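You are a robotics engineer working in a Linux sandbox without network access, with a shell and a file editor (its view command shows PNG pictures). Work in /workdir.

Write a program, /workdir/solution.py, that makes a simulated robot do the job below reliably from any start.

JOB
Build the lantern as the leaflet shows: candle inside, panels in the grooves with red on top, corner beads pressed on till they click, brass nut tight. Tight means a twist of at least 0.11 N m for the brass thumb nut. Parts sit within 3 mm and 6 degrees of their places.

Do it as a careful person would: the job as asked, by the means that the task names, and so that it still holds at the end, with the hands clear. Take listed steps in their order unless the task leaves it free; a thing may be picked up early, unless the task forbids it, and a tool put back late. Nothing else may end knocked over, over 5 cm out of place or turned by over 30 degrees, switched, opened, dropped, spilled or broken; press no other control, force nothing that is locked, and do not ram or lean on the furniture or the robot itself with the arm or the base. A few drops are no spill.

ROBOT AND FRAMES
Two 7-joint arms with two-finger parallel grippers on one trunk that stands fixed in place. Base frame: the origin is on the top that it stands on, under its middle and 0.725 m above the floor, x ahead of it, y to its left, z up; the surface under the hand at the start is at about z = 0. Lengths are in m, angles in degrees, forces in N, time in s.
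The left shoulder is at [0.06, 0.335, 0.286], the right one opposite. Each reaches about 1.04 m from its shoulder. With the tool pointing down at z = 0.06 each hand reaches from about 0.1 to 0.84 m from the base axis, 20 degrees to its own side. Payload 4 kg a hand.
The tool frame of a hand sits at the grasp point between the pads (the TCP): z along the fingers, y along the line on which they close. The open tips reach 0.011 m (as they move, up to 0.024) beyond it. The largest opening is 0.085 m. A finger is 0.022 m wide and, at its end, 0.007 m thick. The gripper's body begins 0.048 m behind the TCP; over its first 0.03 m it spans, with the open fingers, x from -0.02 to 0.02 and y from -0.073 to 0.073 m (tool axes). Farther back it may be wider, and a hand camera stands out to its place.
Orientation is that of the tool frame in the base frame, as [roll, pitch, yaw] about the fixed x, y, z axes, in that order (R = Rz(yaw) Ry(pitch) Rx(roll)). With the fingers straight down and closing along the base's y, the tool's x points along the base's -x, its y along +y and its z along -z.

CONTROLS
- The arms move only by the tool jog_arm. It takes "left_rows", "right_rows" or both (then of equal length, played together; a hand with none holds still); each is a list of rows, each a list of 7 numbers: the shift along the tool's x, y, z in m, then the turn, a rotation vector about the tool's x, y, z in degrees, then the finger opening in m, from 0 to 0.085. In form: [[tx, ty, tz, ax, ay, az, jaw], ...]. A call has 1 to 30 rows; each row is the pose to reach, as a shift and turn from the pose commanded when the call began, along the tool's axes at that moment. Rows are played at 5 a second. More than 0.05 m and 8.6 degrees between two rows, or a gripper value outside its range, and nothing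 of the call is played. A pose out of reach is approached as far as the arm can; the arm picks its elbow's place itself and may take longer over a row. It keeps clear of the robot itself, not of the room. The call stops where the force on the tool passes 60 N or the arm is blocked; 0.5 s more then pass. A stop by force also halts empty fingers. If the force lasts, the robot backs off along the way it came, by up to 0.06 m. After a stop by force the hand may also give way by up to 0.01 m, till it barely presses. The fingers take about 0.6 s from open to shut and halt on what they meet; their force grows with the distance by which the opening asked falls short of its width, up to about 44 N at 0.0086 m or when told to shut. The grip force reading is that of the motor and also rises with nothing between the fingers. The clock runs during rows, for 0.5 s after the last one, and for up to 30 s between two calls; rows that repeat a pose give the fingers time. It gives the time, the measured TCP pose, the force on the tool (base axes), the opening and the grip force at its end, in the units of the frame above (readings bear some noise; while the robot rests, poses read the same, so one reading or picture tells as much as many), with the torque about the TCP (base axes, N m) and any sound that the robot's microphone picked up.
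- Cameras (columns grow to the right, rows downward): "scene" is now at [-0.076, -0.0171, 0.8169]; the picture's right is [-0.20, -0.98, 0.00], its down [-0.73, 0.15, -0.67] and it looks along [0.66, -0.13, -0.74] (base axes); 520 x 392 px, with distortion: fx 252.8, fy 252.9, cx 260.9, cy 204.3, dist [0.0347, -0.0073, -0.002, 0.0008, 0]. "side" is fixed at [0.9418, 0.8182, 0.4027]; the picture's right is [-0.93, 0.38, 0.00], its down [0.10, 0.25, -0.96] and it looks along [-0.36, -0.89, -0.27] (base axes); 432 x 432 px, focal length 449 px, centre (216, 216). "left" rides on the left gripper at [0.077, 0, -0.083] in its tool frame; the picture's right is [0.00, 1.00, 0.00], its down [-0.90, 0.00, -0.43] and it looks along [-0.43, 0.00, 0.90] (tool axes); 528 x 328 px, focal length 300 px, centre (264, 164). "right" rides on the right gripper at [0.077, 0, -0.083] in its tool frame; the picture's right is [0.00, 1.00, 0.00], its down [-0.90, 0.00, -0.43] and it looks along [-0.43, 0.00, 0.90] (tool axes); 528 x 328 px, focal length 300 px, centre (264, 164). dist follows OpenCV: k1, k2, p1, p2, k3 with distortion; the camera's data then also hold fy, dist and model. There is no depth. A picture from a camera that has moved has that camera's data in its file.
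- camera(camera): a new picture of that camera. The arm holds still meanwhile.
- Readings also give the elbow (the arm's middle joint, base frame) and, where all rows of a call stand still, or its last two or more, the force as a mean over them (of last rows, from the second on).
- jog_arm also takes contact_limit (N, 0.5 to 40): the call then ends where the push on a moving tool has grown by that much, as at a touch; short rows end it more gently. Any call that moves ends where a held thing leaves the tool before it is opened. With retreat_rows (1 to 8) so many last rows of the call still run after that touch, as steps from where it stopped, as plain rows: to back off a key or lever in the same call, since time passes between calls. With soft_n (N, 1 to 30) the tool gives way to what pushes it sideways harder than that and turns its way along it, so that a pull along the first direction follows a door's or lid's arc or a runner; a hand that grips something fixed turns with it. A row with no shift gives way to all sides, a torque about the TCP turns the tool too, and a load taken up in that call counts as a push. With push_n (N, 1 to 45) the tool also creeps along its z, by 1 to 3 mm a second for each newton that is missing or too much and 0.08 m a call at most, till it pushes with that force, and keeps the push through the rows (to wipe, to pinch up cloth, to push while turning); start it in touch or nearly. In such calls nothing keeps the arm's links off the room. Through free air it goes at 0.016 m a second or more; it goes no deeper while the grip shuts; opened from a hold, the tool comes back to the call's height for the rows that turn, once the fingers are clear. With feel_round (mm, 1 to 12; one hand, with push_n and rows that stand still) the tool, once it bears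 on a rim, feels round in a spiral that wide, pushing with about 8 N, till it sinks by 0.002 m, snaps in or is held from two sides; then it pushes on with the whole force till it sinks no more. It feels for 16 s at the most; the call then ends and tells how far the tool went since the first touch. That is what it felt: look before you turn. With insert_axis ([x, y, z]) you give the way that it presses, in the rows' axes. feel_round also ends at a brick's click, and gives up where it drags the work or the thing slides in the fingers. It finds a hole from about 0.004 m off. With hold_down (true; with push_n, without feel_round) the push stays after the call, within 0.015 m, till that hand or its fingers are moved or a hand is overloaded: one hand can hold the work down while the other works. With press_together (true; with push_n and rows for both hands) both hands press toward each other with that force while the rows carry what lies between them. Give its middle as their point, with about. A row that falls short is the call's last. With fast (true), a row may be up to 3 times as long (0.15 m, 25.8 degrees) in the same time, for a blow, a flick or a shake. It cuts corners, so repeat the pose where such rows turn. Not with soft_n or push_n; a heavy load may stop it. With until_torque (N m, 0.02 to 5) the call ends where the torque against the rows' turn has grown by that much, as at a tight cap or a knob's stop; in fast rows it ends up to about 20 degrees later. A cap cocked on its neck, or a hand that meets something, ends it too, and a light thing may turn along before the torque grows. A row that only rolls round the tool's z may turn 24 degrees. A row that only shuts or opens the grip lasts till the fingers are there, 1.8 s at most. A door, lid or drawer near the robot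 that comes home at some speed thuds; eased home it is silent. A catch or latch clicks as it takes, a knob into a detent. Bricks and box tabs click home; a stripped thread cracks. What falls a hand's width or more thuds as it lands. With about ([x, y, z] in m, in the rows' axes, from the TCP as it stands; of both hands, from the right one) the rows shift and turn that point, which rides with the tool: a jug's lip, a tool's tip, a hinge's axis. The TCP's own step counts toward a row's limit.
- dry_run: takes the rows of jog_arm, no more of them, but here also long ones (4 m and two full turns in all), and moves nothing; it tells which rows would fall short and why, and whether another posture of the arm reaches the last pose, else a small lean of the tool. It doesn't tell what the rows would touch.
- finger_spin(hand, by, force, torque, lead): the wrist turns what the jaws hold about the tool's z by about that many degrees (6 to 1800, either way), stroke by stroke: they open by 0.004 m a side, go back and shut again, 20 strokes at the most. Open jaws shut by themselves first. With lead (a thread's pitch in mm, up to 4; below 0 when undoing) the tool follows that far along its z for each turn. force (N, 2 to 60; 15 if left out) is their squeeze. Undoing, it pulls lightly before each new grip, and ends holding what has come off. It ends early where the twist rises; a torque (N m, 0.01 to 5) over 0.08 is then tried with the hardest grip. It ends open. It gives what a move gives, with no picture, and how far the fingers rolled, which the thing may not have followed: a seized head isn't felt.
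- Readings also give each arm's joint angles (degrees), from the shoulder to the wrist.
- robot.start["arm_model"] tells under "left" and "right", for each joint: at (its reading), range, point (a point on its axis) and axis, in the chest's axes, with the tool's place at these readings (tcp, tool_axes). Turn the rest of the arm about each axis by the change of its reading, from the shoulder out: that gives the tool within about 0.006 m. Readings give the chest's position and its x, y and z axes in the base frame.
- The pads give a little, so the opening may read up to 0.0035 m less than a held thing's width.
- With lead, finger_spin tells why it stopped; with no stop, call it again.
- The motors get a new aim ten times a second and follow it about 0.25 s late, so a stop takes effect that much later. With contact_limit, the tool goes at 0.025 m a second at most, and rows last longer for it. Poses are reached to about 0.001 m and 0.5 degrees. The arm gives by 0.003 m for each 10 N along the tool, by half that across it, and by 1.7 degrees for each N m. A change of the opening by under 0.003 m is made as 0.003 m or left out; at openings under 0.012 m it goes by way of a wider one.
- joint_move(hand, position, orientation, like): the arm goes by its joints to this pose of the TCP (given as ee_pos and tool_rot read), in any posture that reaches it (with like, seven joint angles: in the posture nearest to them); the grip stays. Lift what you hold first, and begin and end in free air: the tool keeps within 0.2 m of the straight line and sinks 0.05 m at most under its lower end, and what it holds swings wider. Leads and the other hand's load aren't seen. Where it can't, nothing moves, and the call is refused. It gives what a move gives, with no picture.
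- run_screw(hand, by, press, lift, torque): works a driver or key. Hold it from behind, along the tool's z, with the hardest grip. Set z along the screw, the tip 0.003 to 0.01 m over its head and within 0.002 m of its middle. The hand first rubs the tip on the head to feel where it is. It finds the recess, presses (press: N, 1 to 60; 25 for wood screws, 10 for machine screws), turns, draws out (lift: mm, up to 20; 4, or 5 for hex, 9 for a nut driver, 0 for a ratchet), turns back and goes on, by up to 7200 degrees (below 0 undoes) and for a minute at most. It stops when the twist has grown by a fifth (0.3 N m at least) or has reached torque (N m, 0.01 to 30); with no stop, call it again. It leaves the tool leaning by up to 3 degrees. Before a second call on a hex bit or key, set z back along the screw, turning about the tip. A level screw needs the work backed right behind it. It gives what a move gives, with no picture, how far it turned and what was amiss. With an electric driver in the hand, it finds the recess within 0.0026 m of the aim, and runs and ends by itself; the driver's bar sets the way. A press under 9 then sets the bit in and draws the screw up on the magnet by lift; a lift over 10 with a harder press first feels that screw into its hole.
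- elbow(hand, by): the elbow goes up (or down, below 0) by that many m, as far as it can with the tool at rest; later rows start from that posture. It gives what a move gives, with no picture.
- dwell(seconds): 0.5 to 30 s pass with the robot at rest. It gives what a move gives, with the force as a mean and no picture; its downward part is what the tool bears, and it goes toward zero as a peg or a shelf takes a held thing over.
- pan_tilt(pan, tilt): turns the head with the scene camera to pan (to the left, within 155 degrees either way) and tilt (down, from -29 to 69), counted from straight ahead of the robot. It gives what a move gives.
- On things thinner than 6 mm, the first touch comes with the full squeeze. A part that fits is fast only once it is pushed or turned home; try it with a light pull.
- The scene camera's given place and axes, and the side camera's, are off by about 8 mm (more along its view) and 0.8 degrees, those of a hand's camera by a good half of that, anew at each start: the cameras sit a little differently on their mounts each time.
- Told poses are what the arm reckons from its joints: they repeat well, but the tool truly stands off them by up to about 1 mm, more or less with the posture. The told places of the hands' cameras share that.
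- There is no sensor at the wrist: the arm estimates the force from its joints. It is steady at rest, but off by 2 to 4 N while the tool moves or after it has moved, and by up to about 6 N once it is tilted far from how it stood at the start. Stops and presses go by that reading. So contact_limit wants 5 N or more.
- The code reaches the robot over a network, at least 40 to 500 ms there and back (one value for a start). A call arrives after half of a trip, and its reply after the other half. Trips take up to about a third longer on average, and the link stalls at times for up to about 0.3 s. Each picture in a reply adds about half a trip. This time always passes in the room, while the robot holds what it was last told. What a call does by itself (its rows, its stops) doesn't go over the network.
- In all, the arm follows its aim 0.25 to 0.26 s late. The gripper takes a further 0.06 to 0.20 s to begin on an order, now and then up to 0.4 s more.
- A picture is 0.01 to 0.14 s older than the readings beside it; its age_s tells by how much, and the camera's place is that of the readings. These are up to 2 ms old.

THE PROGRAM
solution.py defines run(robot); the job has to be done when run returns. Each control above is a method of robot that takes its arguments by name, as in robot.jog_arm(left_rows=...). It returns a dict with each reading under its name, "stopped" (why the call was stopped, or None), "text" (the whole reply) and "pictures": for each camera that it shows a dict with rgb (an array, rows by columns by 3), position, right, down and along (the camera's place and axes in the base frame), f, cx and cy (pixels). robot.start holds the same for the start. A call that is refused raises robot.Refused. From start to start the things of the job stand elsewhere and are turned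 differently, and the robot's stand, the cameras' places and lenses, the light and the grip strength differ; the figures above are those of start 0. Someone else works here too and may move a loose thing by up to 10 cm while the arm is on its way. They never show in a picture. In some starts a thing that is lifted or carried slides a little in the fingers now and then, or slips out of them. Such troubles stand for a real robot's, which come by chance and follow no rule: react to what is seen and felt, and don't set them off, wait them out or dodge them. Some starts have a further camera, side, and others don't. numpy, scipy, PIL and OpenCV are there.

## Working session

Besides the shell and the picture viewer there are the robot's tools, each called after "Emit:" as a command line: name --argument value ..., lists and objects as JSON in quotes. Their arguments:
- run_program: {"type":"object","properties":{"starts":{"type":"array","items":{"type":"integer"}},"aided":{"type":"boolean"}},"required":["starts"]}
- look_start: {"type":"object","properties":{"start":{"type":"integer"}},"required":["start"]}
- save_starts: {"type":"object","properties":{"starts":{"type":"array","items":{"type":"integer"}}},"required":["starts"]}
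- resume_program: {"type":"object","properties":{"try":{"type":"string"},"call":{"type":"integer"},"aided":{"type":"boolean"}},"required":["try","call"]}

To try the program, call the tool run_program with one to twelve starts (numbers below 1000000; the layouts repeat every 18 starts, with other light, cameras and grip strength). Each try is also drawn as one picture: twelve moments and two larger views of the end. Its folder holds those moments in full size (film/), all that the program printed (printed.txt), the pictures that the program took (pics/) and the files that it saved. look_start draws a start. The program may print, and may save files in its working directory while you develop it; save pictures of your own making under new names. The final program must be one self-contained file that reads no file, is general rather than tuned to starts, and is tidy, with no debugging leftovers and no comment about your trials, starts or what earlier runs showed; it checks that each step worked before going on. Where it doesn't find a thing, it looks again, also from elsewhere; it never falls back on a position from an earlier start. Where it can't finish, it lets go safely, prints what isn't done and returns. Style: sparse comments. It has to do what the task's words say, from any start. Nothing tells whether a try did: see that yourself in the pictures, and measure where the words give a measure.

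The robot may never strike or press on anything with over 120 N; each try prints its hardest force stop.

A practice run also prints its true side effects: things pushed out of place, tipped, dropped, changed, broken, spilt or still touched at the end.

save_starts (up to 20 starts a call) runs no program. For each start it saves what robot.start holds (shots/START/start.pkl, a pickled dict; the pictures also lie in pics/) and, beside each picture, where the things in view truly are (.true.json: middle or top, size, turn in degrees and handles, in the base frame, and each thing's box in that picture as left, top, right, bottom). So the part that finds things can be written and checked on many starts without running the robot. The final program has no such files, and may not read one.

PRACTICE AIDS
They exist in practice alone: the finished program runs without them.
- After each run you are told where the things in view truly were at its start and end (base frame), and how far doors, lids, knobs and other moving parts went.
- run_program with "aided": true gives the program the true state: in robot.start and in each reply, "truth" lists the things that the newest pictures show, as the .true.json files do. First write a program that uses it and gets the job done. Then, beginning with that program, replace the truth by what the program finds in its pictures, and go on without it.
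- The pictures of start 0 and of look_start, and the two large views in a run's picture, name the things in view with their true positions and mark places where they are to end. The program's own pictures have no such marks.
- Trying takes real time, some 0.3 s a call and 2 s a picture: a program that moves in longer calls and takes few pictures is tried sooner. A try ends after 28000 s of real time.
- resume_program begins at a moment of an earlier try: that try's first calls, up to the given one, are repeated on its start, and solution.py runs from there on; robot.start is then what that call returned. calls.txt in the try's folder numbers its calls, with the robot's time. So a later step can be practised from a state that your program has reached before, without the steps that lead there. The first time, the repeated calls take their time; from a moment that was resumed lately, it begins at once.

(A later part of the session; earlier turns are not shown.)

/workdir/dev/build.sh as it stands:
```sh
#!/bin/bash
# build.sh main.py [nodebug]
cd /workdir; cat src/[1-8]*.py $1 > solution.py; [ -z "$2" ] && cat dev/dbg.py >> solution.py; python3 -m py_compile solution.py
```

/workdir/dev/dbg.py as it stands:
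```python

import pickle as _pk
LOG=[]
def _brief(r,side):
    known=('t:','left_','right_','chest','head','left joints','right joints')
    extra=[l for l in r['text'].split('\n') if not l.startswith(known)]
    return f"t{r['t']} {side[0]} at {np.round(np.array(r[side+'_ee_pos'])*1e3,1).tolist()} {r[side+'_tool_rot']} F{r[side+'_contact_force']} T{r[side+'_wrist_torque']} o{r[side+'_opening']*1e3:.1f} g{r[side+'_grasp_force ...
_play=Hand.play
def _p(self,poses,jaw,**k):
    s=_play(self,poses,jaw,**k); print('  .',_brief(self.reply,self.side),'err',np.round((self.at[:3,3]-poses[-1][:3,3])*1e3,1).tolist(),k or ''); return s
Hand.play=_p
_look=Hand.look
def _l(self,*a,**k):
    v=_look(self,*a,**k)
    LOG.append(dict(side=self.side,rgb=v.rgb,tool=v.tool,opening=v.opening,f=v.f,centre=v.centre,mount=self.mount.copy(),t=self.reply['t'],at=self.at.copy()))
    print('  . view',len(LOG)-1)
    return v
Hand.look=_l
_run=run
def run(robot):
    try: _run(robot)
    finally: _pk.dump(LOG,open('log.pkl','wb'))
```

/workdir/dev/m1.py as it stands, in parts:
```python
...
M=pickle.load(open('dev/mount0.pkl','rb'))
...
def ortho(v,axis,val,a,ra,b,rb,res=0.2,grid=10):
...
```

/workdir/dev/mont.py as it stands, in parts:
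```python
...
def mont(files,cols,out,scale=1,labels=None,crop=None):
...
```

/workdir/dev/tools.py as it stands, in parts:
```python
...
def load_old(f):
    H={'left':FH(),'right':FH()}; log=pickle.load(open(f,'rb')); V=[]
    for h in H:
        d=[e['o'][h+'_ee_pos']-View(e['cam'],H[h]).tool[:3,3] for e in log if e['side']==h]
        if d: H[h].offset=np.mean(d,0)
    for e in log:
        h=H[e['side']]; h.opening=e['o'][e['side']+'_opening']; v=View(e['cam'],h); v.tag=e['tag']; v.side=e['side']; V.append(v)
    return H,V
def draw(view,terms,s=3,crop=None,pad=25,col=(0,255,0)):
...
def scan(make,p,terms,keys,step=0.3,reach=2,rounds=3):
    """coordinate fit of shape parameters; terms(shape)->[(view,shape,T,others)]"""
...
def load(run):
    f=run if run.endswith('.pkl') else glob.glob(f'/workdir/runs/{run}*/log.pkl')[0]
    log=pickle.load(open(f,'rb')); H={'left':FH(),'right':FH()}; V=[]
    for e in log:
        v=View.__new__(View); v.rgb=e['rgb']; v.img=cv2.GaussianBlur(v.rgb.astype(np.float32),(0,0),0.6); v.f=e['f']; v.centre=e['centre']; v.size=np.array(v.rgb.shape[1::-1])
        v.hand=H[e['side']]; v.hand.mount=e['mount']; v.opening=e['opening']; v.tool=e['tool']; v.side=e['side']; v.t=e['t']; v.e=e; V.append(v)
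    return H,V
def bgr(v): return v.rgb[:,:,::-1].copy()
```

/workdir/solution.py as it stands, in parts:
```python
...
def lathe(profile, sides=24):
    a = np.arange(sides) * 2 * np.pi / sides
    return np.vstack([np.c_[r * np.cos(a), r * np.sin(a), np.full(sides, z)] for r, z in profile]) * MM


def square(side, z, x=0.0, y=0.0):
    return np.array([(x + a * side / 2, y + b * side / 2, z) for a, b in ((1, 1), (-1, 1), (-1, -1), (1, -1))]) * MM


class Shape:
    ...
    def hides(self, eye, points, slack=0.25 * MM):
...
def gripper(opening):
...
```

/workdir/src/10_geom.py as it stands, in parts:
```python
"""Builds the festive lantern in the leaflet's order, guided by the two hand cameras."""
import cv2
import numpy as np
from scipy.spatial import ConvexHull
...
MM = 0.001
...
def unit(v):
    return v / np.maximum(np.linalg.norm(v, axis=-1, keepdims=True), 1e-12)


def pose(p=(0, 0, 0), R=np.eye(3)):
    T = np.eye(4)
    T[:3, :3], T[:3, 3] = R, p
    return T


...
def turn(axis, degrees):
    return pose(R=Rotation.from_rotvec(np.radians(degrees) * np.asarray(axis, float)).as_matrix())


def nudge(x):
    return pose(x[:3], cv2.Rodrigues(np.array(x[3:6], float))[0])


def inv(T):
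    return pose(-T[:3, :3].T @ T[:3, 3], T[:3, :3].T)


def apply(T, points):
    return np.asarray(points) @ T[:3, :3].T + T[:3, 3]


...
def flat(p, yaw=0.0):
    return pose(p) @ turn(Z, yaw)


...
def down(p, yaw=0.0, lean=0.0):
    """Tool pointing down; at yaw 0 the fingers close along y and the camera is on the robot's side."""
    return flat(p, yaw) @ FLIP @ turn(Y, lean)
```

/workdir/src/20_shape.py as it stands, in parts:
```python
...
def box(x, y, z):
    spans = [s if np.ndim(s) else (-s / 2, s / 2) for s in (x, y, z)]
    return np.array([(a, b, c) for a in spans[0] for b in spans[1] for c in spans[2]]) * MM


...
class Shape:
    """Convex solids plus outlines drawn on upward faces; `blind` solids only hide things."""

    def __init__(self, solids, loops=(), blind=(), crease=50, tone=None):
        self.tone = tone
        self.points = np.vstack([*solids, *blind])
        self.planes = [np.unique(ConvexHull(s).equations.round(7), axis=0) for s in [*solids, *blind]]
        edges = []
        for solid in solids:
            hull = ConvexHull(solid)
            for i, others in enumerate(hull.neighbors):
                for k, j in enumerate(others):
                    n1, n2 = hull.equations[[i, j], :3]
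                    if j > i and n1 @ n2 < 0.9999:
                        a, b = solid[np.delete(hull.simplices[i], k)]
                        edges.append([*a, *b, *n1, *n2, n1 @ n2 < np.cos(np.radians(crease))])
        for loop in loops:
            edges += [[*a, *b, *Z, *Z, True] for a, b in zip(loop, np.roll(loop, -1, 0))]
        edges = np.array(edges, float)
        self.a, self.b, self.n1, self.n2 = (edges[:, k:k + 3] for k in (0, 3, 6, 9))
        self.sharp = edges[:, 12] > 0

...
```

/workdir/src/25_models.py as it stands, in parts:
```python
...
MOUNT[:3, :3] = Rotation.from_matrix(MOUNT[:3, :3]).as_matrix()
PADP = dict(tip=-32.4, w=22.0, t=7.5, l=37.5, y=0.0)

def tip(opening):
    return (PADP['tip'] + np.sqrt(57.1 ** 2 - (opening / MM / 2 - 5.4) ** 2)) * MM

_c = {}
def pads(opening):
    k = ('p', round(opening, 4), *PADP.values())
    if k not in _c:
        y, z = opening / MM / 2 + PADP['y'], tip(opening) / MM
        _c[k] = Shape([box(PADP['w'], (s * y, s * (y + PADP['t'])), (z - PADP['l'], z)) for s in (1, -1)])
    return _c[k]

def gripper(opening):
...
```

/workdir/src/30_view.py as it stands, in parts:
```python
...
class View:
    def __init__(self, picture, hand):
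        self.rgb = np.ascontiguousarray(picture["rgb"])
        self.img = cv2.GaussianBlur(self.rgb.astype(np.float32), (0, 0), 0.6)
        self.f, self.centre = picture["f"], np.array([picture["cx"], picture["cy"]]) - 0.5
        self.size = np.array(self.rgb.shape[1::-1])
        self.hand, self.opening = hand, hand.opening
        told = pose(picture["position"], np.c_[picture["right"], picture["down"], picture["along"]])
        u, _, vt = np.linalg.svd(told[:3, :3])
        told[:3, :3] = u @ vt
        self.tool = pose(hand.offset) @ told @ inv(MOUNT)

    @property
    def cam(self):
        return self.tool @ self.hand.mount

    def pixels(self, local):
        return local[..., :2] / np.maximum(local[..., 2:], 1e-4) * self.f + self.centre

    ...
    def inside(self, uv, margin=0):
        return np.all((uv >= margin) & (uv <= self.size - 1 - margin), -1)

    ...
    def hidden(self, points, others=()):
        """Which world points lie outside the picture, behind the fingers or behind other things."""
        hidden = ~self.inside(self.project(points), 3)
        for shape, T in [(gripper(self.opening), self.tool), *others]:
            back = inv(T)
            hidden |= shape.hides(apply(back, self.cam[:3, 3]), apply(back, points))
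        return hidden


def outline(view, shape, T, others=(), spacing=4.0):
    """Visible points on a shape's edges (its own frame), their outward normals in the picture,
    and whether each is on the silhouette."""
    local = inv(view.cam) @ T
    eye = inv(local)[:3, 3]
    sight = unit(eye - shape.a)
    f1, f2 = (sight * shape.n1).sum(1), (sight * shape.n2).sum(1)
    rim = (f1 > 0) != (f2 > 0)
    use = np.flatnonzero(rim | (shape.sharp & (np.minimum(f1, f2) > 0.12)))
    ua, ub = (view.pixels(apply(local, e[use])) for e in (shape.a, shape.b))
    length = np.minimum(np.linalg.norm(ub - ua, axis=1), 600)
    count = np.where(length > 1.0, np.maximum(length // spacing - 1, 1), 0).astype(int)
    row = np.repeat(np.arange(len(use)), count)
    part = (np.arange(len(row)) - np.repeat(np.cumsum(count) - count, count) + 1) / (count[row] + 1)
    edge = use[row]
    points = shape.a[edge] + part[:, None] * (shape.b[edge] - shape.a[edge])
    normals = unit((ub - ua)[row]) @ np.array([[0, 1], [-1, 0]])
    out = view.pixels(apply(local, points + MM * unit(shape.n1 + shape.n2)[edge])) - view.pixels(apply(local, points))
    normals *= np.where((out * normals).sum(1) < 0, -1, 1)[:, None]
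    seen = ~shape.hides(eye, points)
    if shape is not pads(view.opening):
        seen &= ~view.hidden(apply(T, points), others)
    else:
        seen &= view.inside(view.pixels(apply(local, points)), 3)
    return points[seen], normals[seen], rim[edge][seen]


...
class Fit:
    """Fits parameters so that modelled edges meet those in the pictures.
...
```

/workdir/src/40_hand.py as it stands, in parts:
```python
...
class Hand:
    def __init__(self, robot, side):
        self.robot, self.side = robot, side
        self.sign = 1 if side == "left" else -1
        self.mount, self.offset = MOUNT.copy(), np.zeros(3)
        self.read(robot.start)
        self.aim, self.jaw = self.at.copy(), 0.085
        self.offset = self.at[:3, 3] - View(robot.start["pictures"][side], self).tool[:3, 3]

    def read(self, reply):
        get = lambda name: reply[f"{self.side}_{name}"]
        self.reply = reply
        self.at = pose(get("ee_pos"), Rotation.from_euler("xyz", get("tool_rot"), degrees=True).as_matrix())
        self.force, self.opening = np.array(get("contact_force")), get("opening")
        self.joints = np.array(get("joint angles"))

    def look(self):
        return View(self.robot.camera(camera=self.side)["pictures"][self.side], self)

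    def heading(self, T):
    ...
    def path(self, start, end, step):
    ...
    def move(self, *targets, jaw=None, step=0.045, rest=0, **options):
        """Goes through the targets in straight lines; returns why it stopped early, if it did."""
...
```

View /workdir/v/a.png

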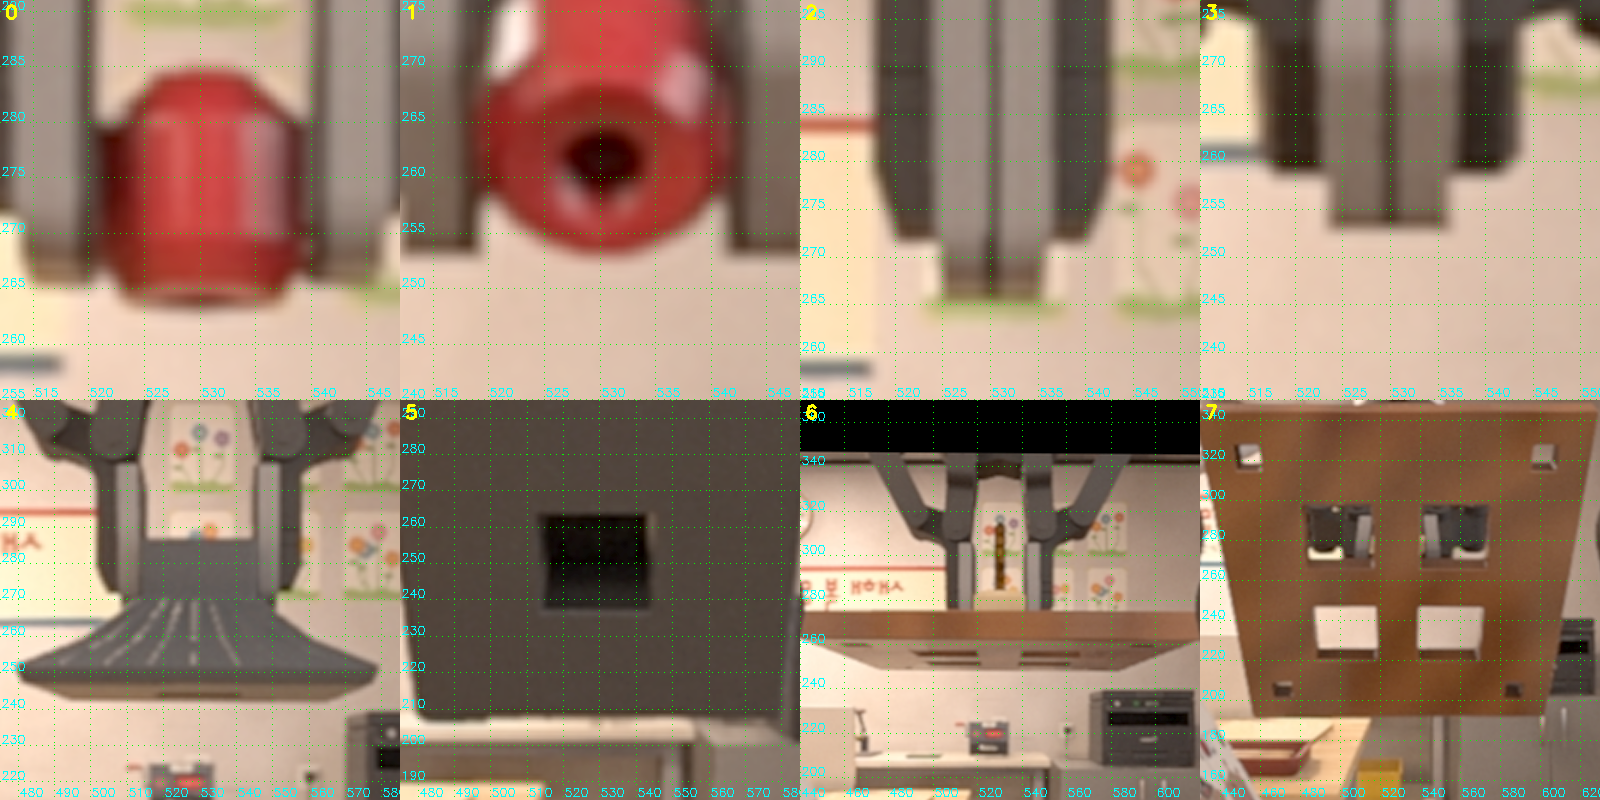

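View /workdir/v/b.png

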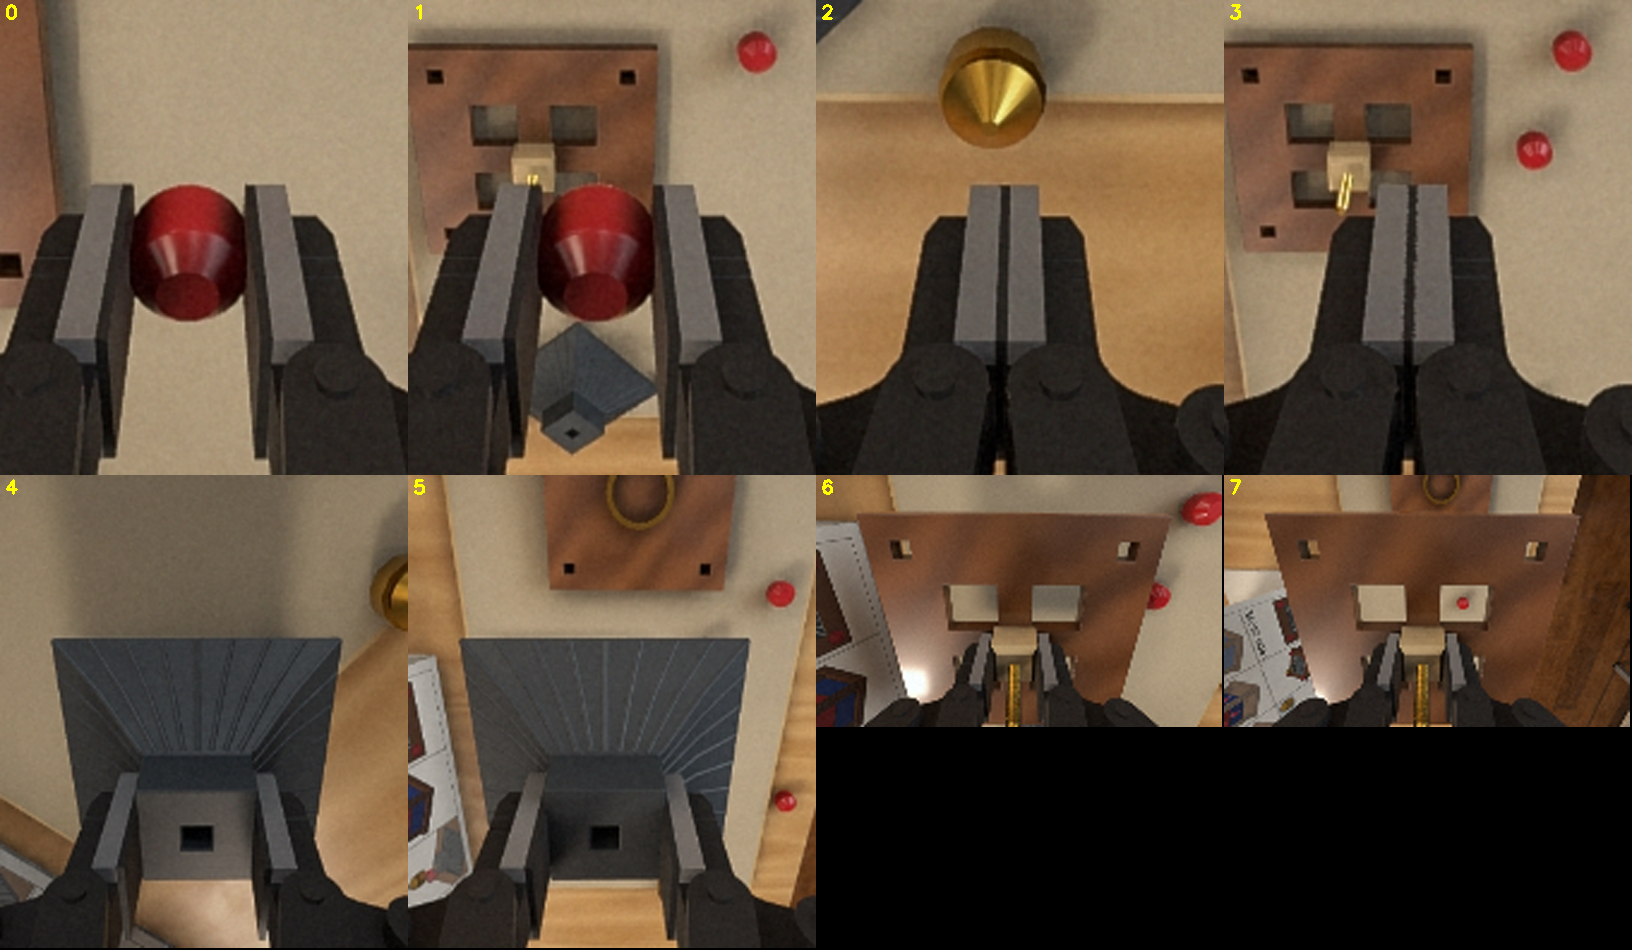

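```bash
cd /workdir; grep -n -A12 "view 6$" runs/007_start0/printed.txt | cut -c1-330;  cat > dev/m3.py <<'E'
from m1 import *
H,V=load('007')
mont([bgr(V[i])[130:328,180:350] for i in (7,8,9)],4,'v/b.png',scale=2.4)
E
python3 dev/m3.py
```

```text
16:  . view 6
17-  . t26.0 r at [594.4, -214.6, 100.0] [179.8, 0.0, 90.0] F[1.0, 1.0, -1.3] T[-0.31, 0.17, 0.03] o20.0 g43.7 j[-11, 52, -44, 81, 38, 63, 50]  err [0.0, 0.4, 0.0] 
18-  . t29.1 r at [594.4, -214.2, 36.5] [179.9, 0.0, 90.0] F[0.1, -0.6, 0.2] T[-0.02, 0.09, 0.12] o20.0 g43.6 j[-9, 57, -40, 83, 41, 55, 48]  err [0.0, 0.8, -0.5] {'contact_limit': 6}
19-  . t30.1 r at [594.3, -214.6, 37.0] [179.9, 0.0, 90.0] F[-0.3, -0.7, 0.0] T[-0.07, 0.07, 0.07] o39.5 g0.0 j[-9, 56, -40, 83, 41, 55, 48]  err [-0.1, 0.4, -0.0] 
20-  . t31.3 r at [594.3, -214.9, 150.4] [179.8, -0.1, 90.0] F[0.2, 0.5, -2.1] T[-0.18, 0.12, -0.15] o39.5 g0.1 j[-11, 48, -46, 78, 35, 69, 53]  err [-0.1, 0.1, 0.4] 
21-  . t32.9 r at [602.0, -434.3, 150.4] [179.8, -0.3, 90.0] F[0.8, -0.2, -1.8] T[-0.08, 0.2, -0.11] o49.5 g0.0 j[-34, 49, -47, 76, 36, 70, 76]  err [0.5, -0.3, 0.4] 
22-  . t34.3 r at [601.9, -433.4, 36.6] [179.9, 0.0, 90.0] F[0.7, -1.6, 0.3] T[0.08, 0.1, -0.09] o49.5 g0.0 j[-33, 58, -42, 82, 42, 57, 70]  err [0.4, 0.6, 0.6] 
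23-  . view 7
24-  . t35.6 r at [601.4, -433.6, 36.4] [179.9, 0.0, 90.0] F[0.5, -2.0, -0.3] T[0.15, 0.07, -0.11] o26.7 g44.1 j[-33, 58, -42, 82, 42, 56, 70]  err [-0.1, 0.4, 0.4] 
25-  . view 8
26-  . t37.0 r at [601.8, -433.5, 100.4] [179.9, 0.0, 90.0] F[1.7, -0.7, -0.2] T[0.0, 0.34, -0.06] o0.0 g31.2 j[-34, 52, -45, 80, 38, 64, 73] ['stopped in row 2 (right hand): the held thing left the tool; the commanded pose is now the measured one'] err [0.3, 0.5, 0.4] 
27-  . view 9
28-  . t40.0 r at [529.7, -80.4, 290.2] [180.0, 0.1, 90.0] F[0.9, -0.1, -1.2] T[-0.25, 0.13, 0.01] o0.0 g32.0 j[4, 40, -49, 65, 29, 87, 42]  err [-0.3, -0.4, 0.2] 
```

View /workdir/v/b.png

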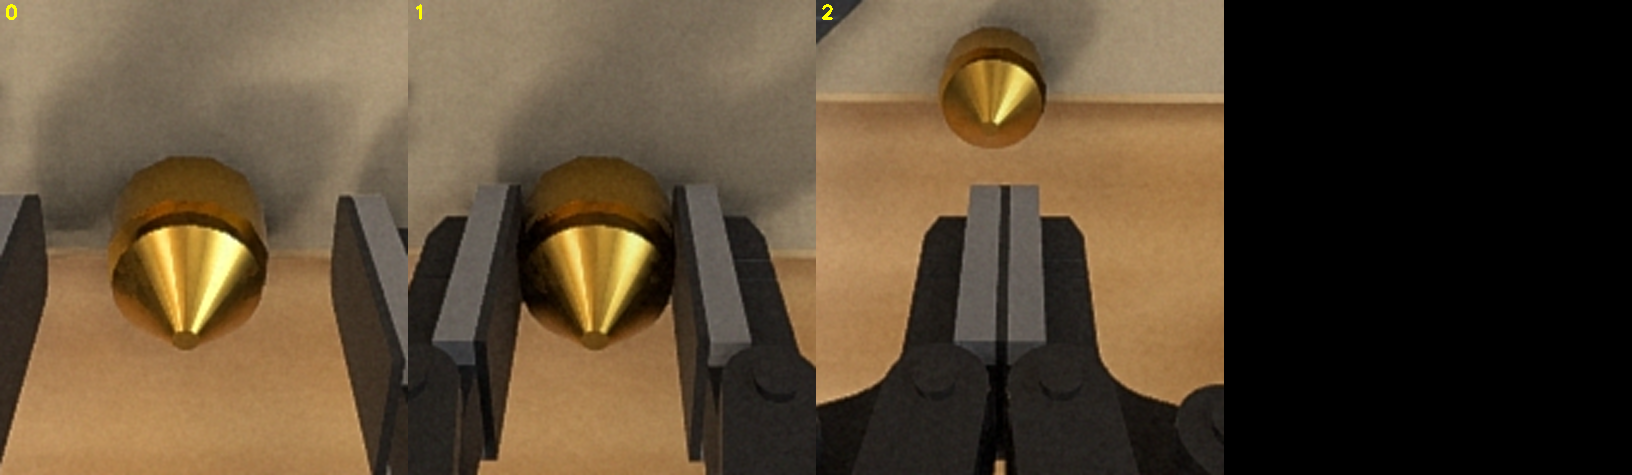

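```bash
cd /workdir; python3 - <<'E'
import re
s=open('src/20_shape.py').read()
s=s.replace('''outlines drawn on upward faces; `blind` solids only hide things."""''','''outlines drawn on faces (anticlockwise); `blind` solids only hide things."""''')
s=s.replace('''            edges += [[*a, *b, *Z, *Z, True] for a, b in zip(loop, np.roll(loop, -1, 0))]''','''            n = unit(np.cross(loop[1] - loop[0], loop[2] - loop[1]))
            edges += [[*a, *b, *n, *n, True] for a, b in zip(loop, np.roll(loop, -1, 0))]''')
s=s.replace("self.points = np.vstack([*solids, *blind])","self.points = np.vstack([*solids, *blind, *loops])")
s=s.replace("edges = np.array(edges, float)","edges = np.array(edges, float).reshape(-1, 13)")
open('src/20_shape.py','w').write(s)
s=open('src/25_models.py').read()
a=s.index("        y, z = opening / MM / 2 + PADP"); b=s.index("    return _c[k]",a)
s=s[:a]+'''        y, z = opening / MM / 2 + PADP['y'], tip(opening) / MM
        face = np.array([(PADP['x'], 0, z - PADP['l']), (PADP['x'], PADP['t'], z - PADP['l']), (PADP['x'], PADP['t'], z), (PADP['x'], 0, z)])
        _c[k] = Shape([], [(face + (0, start, 0)) * MM for start in (y, -y - PADP['t'])])
'''+s[b:]
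s=s.replace("PADP = dict(tip=-32.4, w=22.0, t=7.5, l=37.5, y=0.0)","PADP = dict(tip=-33.4, x=11.0, t=6.0, l=37.5, y=1.0)")
open('src/25_models.py','w').write(s)
E
cat > dev/m4.py <<'E'
from m1 import *
H2,V2=load_old('runs/005_start0/log.pkl'); H3,V3=load('007')
for HH in (H2,H3):
    for h in HH: HH[h].mount=M[h]
def mk(p): PADP.update(p); return None
for name,vs in (('L',V2[22:37:2]),('R',V2[12:22:3]+[V3[i] for i in (1,7,9,13,14,21)])):
    p=dict(PADP)
    for st in (.5,.2): c=scan(mk,p,lambda s:[(v,pads(v.opening),v.tool,()) for v in vs],list(p),st,3,3)
    print(name,c,p)
ims=[draw(v,[(pads(v.opening),v.tool)],3,(100,180,430,328)) for v in (V2[12],V3[1],V3[9],V3[14])]
def panel(p): return Shape([box(p['w'],p['t'],(0,p['h']))],blind=[box(62,50,(0,20))])
p=dict(w=93,t=3,h=108); vs=[V[i] for i in (17,18,22,26,13)]
P=lambda x:flat([.495,.164,.009])@nudge(x)
f=Fit(lambda x:[(v,panel(p),P(x),()) for v in vs],[.002,.002,.0005,.02,.002,.02]); print(f.x*1e3,f.quality,scan(panel,p,lambda s:[(v,s,P(f.x),()) for v in vs],list(p),.3),p)
mont(ims,2,'v/a.png',scale=.8)
mont([ortho(V[26],1,162.5,0,(440,550),2,(0,125),0.2,10),draw(V[17],[(panel(p),P(f.x))],2)],2,'v/b.png')
E
python3 dev/m4.py
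```

```text
L 0.7394332407588731 {'tip': -36.33, 'x': 11.98, 't': 5.22, 'l': 36.92, 'y': 1.11}
R 0.7167839670010279 {'tip': -36.97, 'x': 12.16, 't': 5.02, 'l': 33.88, 'y': 0.99}
[-0.19  0.15  0.96 13.6  -0.42 -2.19] 0.6448297091096921 0.6341651316535744 {'w': 93.0, 't': 2.76, 'h': 108.21}
```

View /workdir/v/a.png

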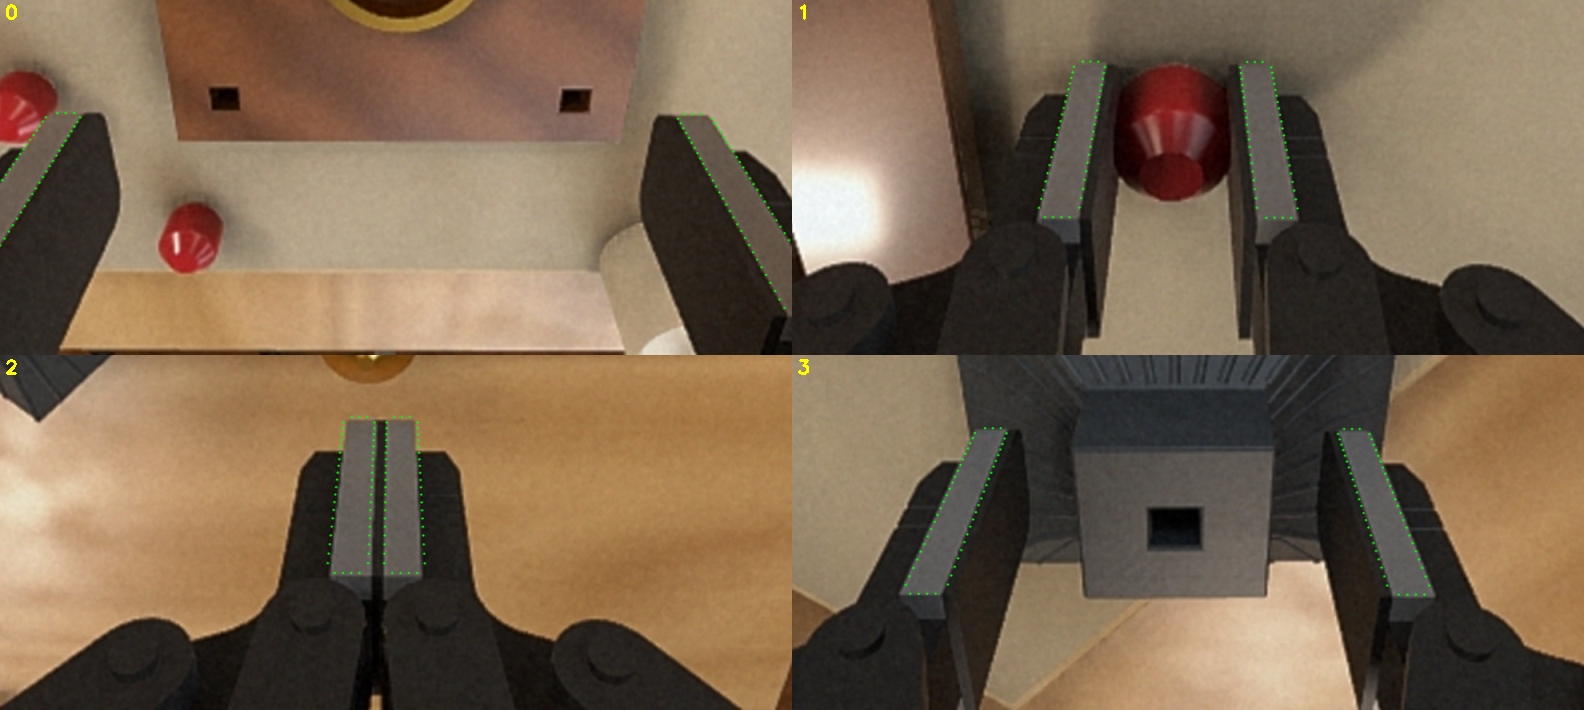

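View /workdir/v/b.png

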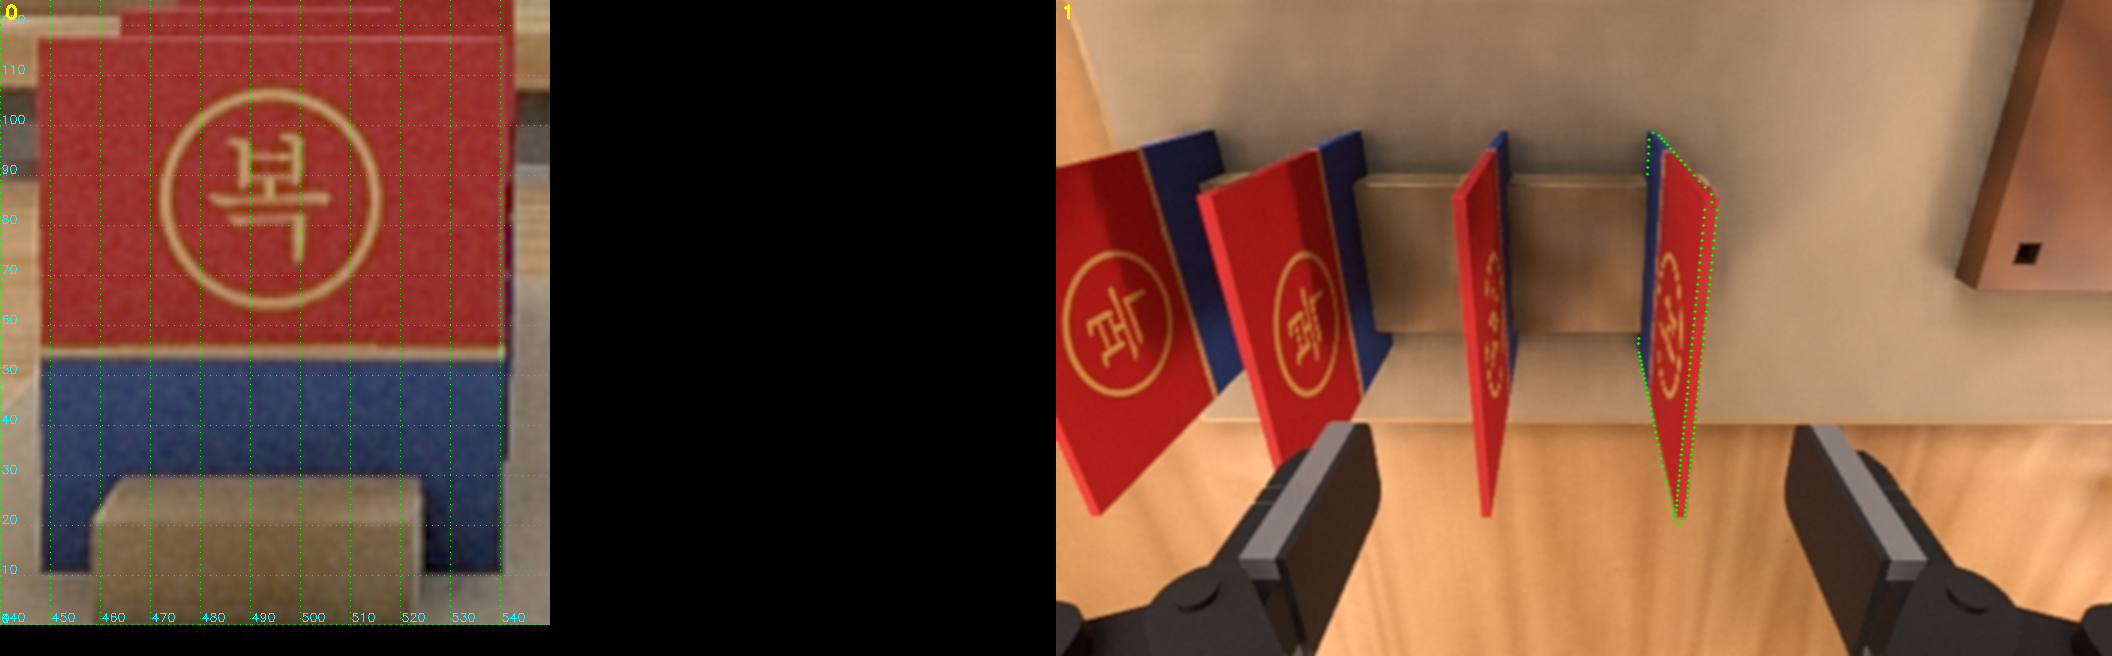

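```bash
cd /workdir; cat > src/25_models.py <<'E'
CORNERS = [(52, 52), (52, -52), (-52, -52), (-52, 52)]


class Kind:
    """A part of the kit. Its origin is the middle of the face it stands on; sizes are in mm.

    grip: how far above the origin the fingertips end; sides: how many ways round it fits, 0 if round."""

    def __init__(self, name, shape, width=0, grip=0, sides=0, middle=0):
        self.name, self.shape, self.sides = name, shape, sides
        self.width, self.grip, self.middle = width * MM, grip * MM, middle * MM


def post_shape():
    ribs = [np.vstack([box((2 * a, 9 * a), (2 * b, 9 * b), (0, 106)), box((3.5 * a, 9 * a), (3.5 * b, 9 * b), (106, 110))])
            for a in (1, -1) for b in (1, -1)]
    return Shape([*ribs, lathe([(3, 110), (3, 129), (1.7, 132)], 12), box(7.7, 7.7, (-12, 0))],
                 blind=[box(17, 17, (0, 106)), box(10, 10, (0, 110))])


BASE = Kind("base", Shape(
    [box(136, 136, (-16, 0))],
    [*(square(8.3, 0, *c) for c in CORNERS), lathe([(19.4, 8.4)], 32), lathe([(23.7, 8.4)], 32)],
    [lathe([(23.5, 0), (23.5, 8.2)])]), sides=4)
CANDLE = Kind("candle", Shape(
    [lathe([(18.75, 0), (18.75, 41.5)], 32), lathe([(3, 41.5), (4.5, 48.5), (0.8, 61)], 12)]),
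    width=37.5, grip=16, middle=21)
POST = Kind("post", post_shape(), width=18, grip=77, sides=4, middle=55)
PANEL = Kind("panel", Shape([box(93, 3, (0, 108))]), width=3, grip=76, sides=2, middle=54)
FRAME = Kind("top frame", Shape(
    [box(136, 136, (0, 10)), box(22, 22, (10, 30)), lathe([(3, 30), (3, 59.5), (2, 61)], 12)],
    [*(square(8.5, 10, *c) for c in CORNERS), *(square(26, 10, a * 22 / 52, b * 22 / 52) for a, b in CORNERS)]),
    width=22, grip=13, sides=4, middle=10)
BEAD = Kind("bead", Shape(
    [lathe([(8, 0), (9.9, 4), (9.9, 15), (4.8, 20)])], [lathe([(3.8, 0)], 12)[::-1]], crease=180, tone=(1, -1, -0.6)),
    width=20, grip=2.5, middle=10)
ROOF = Kind("roof", Shape(
    [np.vstack([square(84.6, 0), square(84.6, 3.5), square(30, 23)]), box(30, 30, (23, 40))], [square(7.6, 40)]),
    width=30, grip=25.5, sides=4, middle=15)
NUT = Kind("nut", Shape(
    [lathe([(13.1, 0), (13.1, 15.5)]), lathe([(12, 15.5), (12, 18), (2, 29)])], [lathe([(3.8, 0)], 12)[::-1]],
    crease=180), width=26.4, grip=2.5, middle=11)

MOUNT = pose((0.077, 0, -0.083), Rotation.from_euler("yz", (0, 90), degrees=True).as_matrix()) @ turn(X, 25.47)


def tip(opening):
    """How far the fingertips reach beyond the TCP."""
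    return np.sqrt(0.0571 ** 2 - (opening / 2 - 0.0054) ** 2) - 0.0330


def finger_solids(opening):
    y, z = opening / MM / 2, tip(opening) / MM
    side = [box(22.5, (y, y + 7), (z - 38, z)),
            np.vstack([box(16, (y, y + 13), (z - 8, z - 6)), box(18, (y, y + 15), (z - 42, z - 40))]),
            box(28, (y, y + 26), (z - 54, z - 39)),
            np.vstack([box(38, (y, y + 14), (z - 62, z - 46)), box(38, (4, 22), (-70, -50))]),
            np.vstack([box(16, (y + 14, y + 28), (z - 52, z - 42)), box(16, (45, 66 + y / 5), (-75, -60))])]
    return side + [s * (1, -1, 1) for s in side]


@functools.lru_cache(None)
def fingers(opening_mm):
    return Shape([], blind=finger_solids(opening_mm * MM))


E
python3 - <<'E'
s=open('src/10_geom.py').read()
s=s.replace("import cv2\n","import functools\n\nimport cv2\n")
open('src/10_geom.py','w').write(s)
s=open('src/30_view.py').read()
s=s.replace('''    seen = ~shape.hides(eye, points)
    if shape is not pads(view.opening):
        seen &= ~view.hidden(apply(T, points), others)
    else:
        seen &= view.inside(view.pixels(apply(local, points)), 3)
''','''    seen = ~shape.hides(eye, points) & ~view.hidden(apply(T, points), others)
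''')
s=s.replace('''        for shape, T in [(gripper(self.opening), self.tool), *others]:
            back = inv(T)
            hidden |= shape.hides(apply(back, self.cam[:3, 3]), apply(back, points))''','''        for shape, T in [(fingers(round(self.opening / MM)), self.tool), *others]:
            back = inv(T)
            hidden |= shape.hides(apply(back, self.cam[:3, 3]), apply(back, points), -0.5 * MM)''')
s=s.replace('''        self.tool = pose(hand.offset) @ told @ inv(MOUNT)

''','''        self.told = told @ inv(MOUNT)

    @property
    def tool(self):
        return pose(self.hand.offset) @ self.told

''')
open('src/30_view.py','w').write(s)
s=open('src/40_hand.py').read()
s=s.replace('''        self.offset = self.at[:3, 3] - View(robot.start["pictures"][side], self).tool[:3, 3]
''','''        self.offsets = []
''')
s=s.replace('''        return View(self.robot.camera(camera=self.side)["pictures"][self.side], self)
''','''        view = View(self.robot.camera(camera=self.side)["pictures"][self.side], self)
        if len(self.offsets) < 8:
            self.offsets.append(self.at[:3, 3] - view.told[:3, 3])
            self.offset = np.mean(self.offsets, 0)
        return view
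''')
open('src/40_hand.py','w').write(s)
s=open('dev/dbg.py').read()
s=s.replace("tool=v.tool,","told=v.told,offset=self.offset.copy(),")
open('dev/dbg.py','w').write(s)
s=open('dev/tools.py').read()
s=s.replace("v.tool=e['tool'];","v.told=e['told'] if 'told' in e else e['tool']; v.hand.offset=e.get('offset',np.zeros(3));")
open('dev/tools.py','w').write(s)
E
python3 -c "
import sys; sys.path.insert(0,'dev')
from tools import *
np.set_printoptions(precision=4); print(MOUNT)"
cat > dev/x1.py <<'E'
def run(robot):
    L,R=Hand(robot,'left'),Hand(robot,'right')
    L.move(down((0.45,0.48,0.33),90))
    for y in (-0.42,-0.2,0.02):
        R.move(down((0.56,y,0.31),-180,20)); R.look()
    R.move(down((0.52,-0.48,0.33),-180))
    for y in (0.46,0.26,0.06):
        L.move(down((0.56,y,0.31),180,20)); L.look()
E
dev/build.sh dev/x1.py; sed -i 's/^Hand.play=_p$//' solution.py
```

```text
[[ 0.     -0.9028  0.43    0.077 ]
 [ 1.      0.     -0.      0.    ]
 [ 0.      0.43    0.9028 -0.083 ]
 [ 0.      0.      0.      1.    ]]
```

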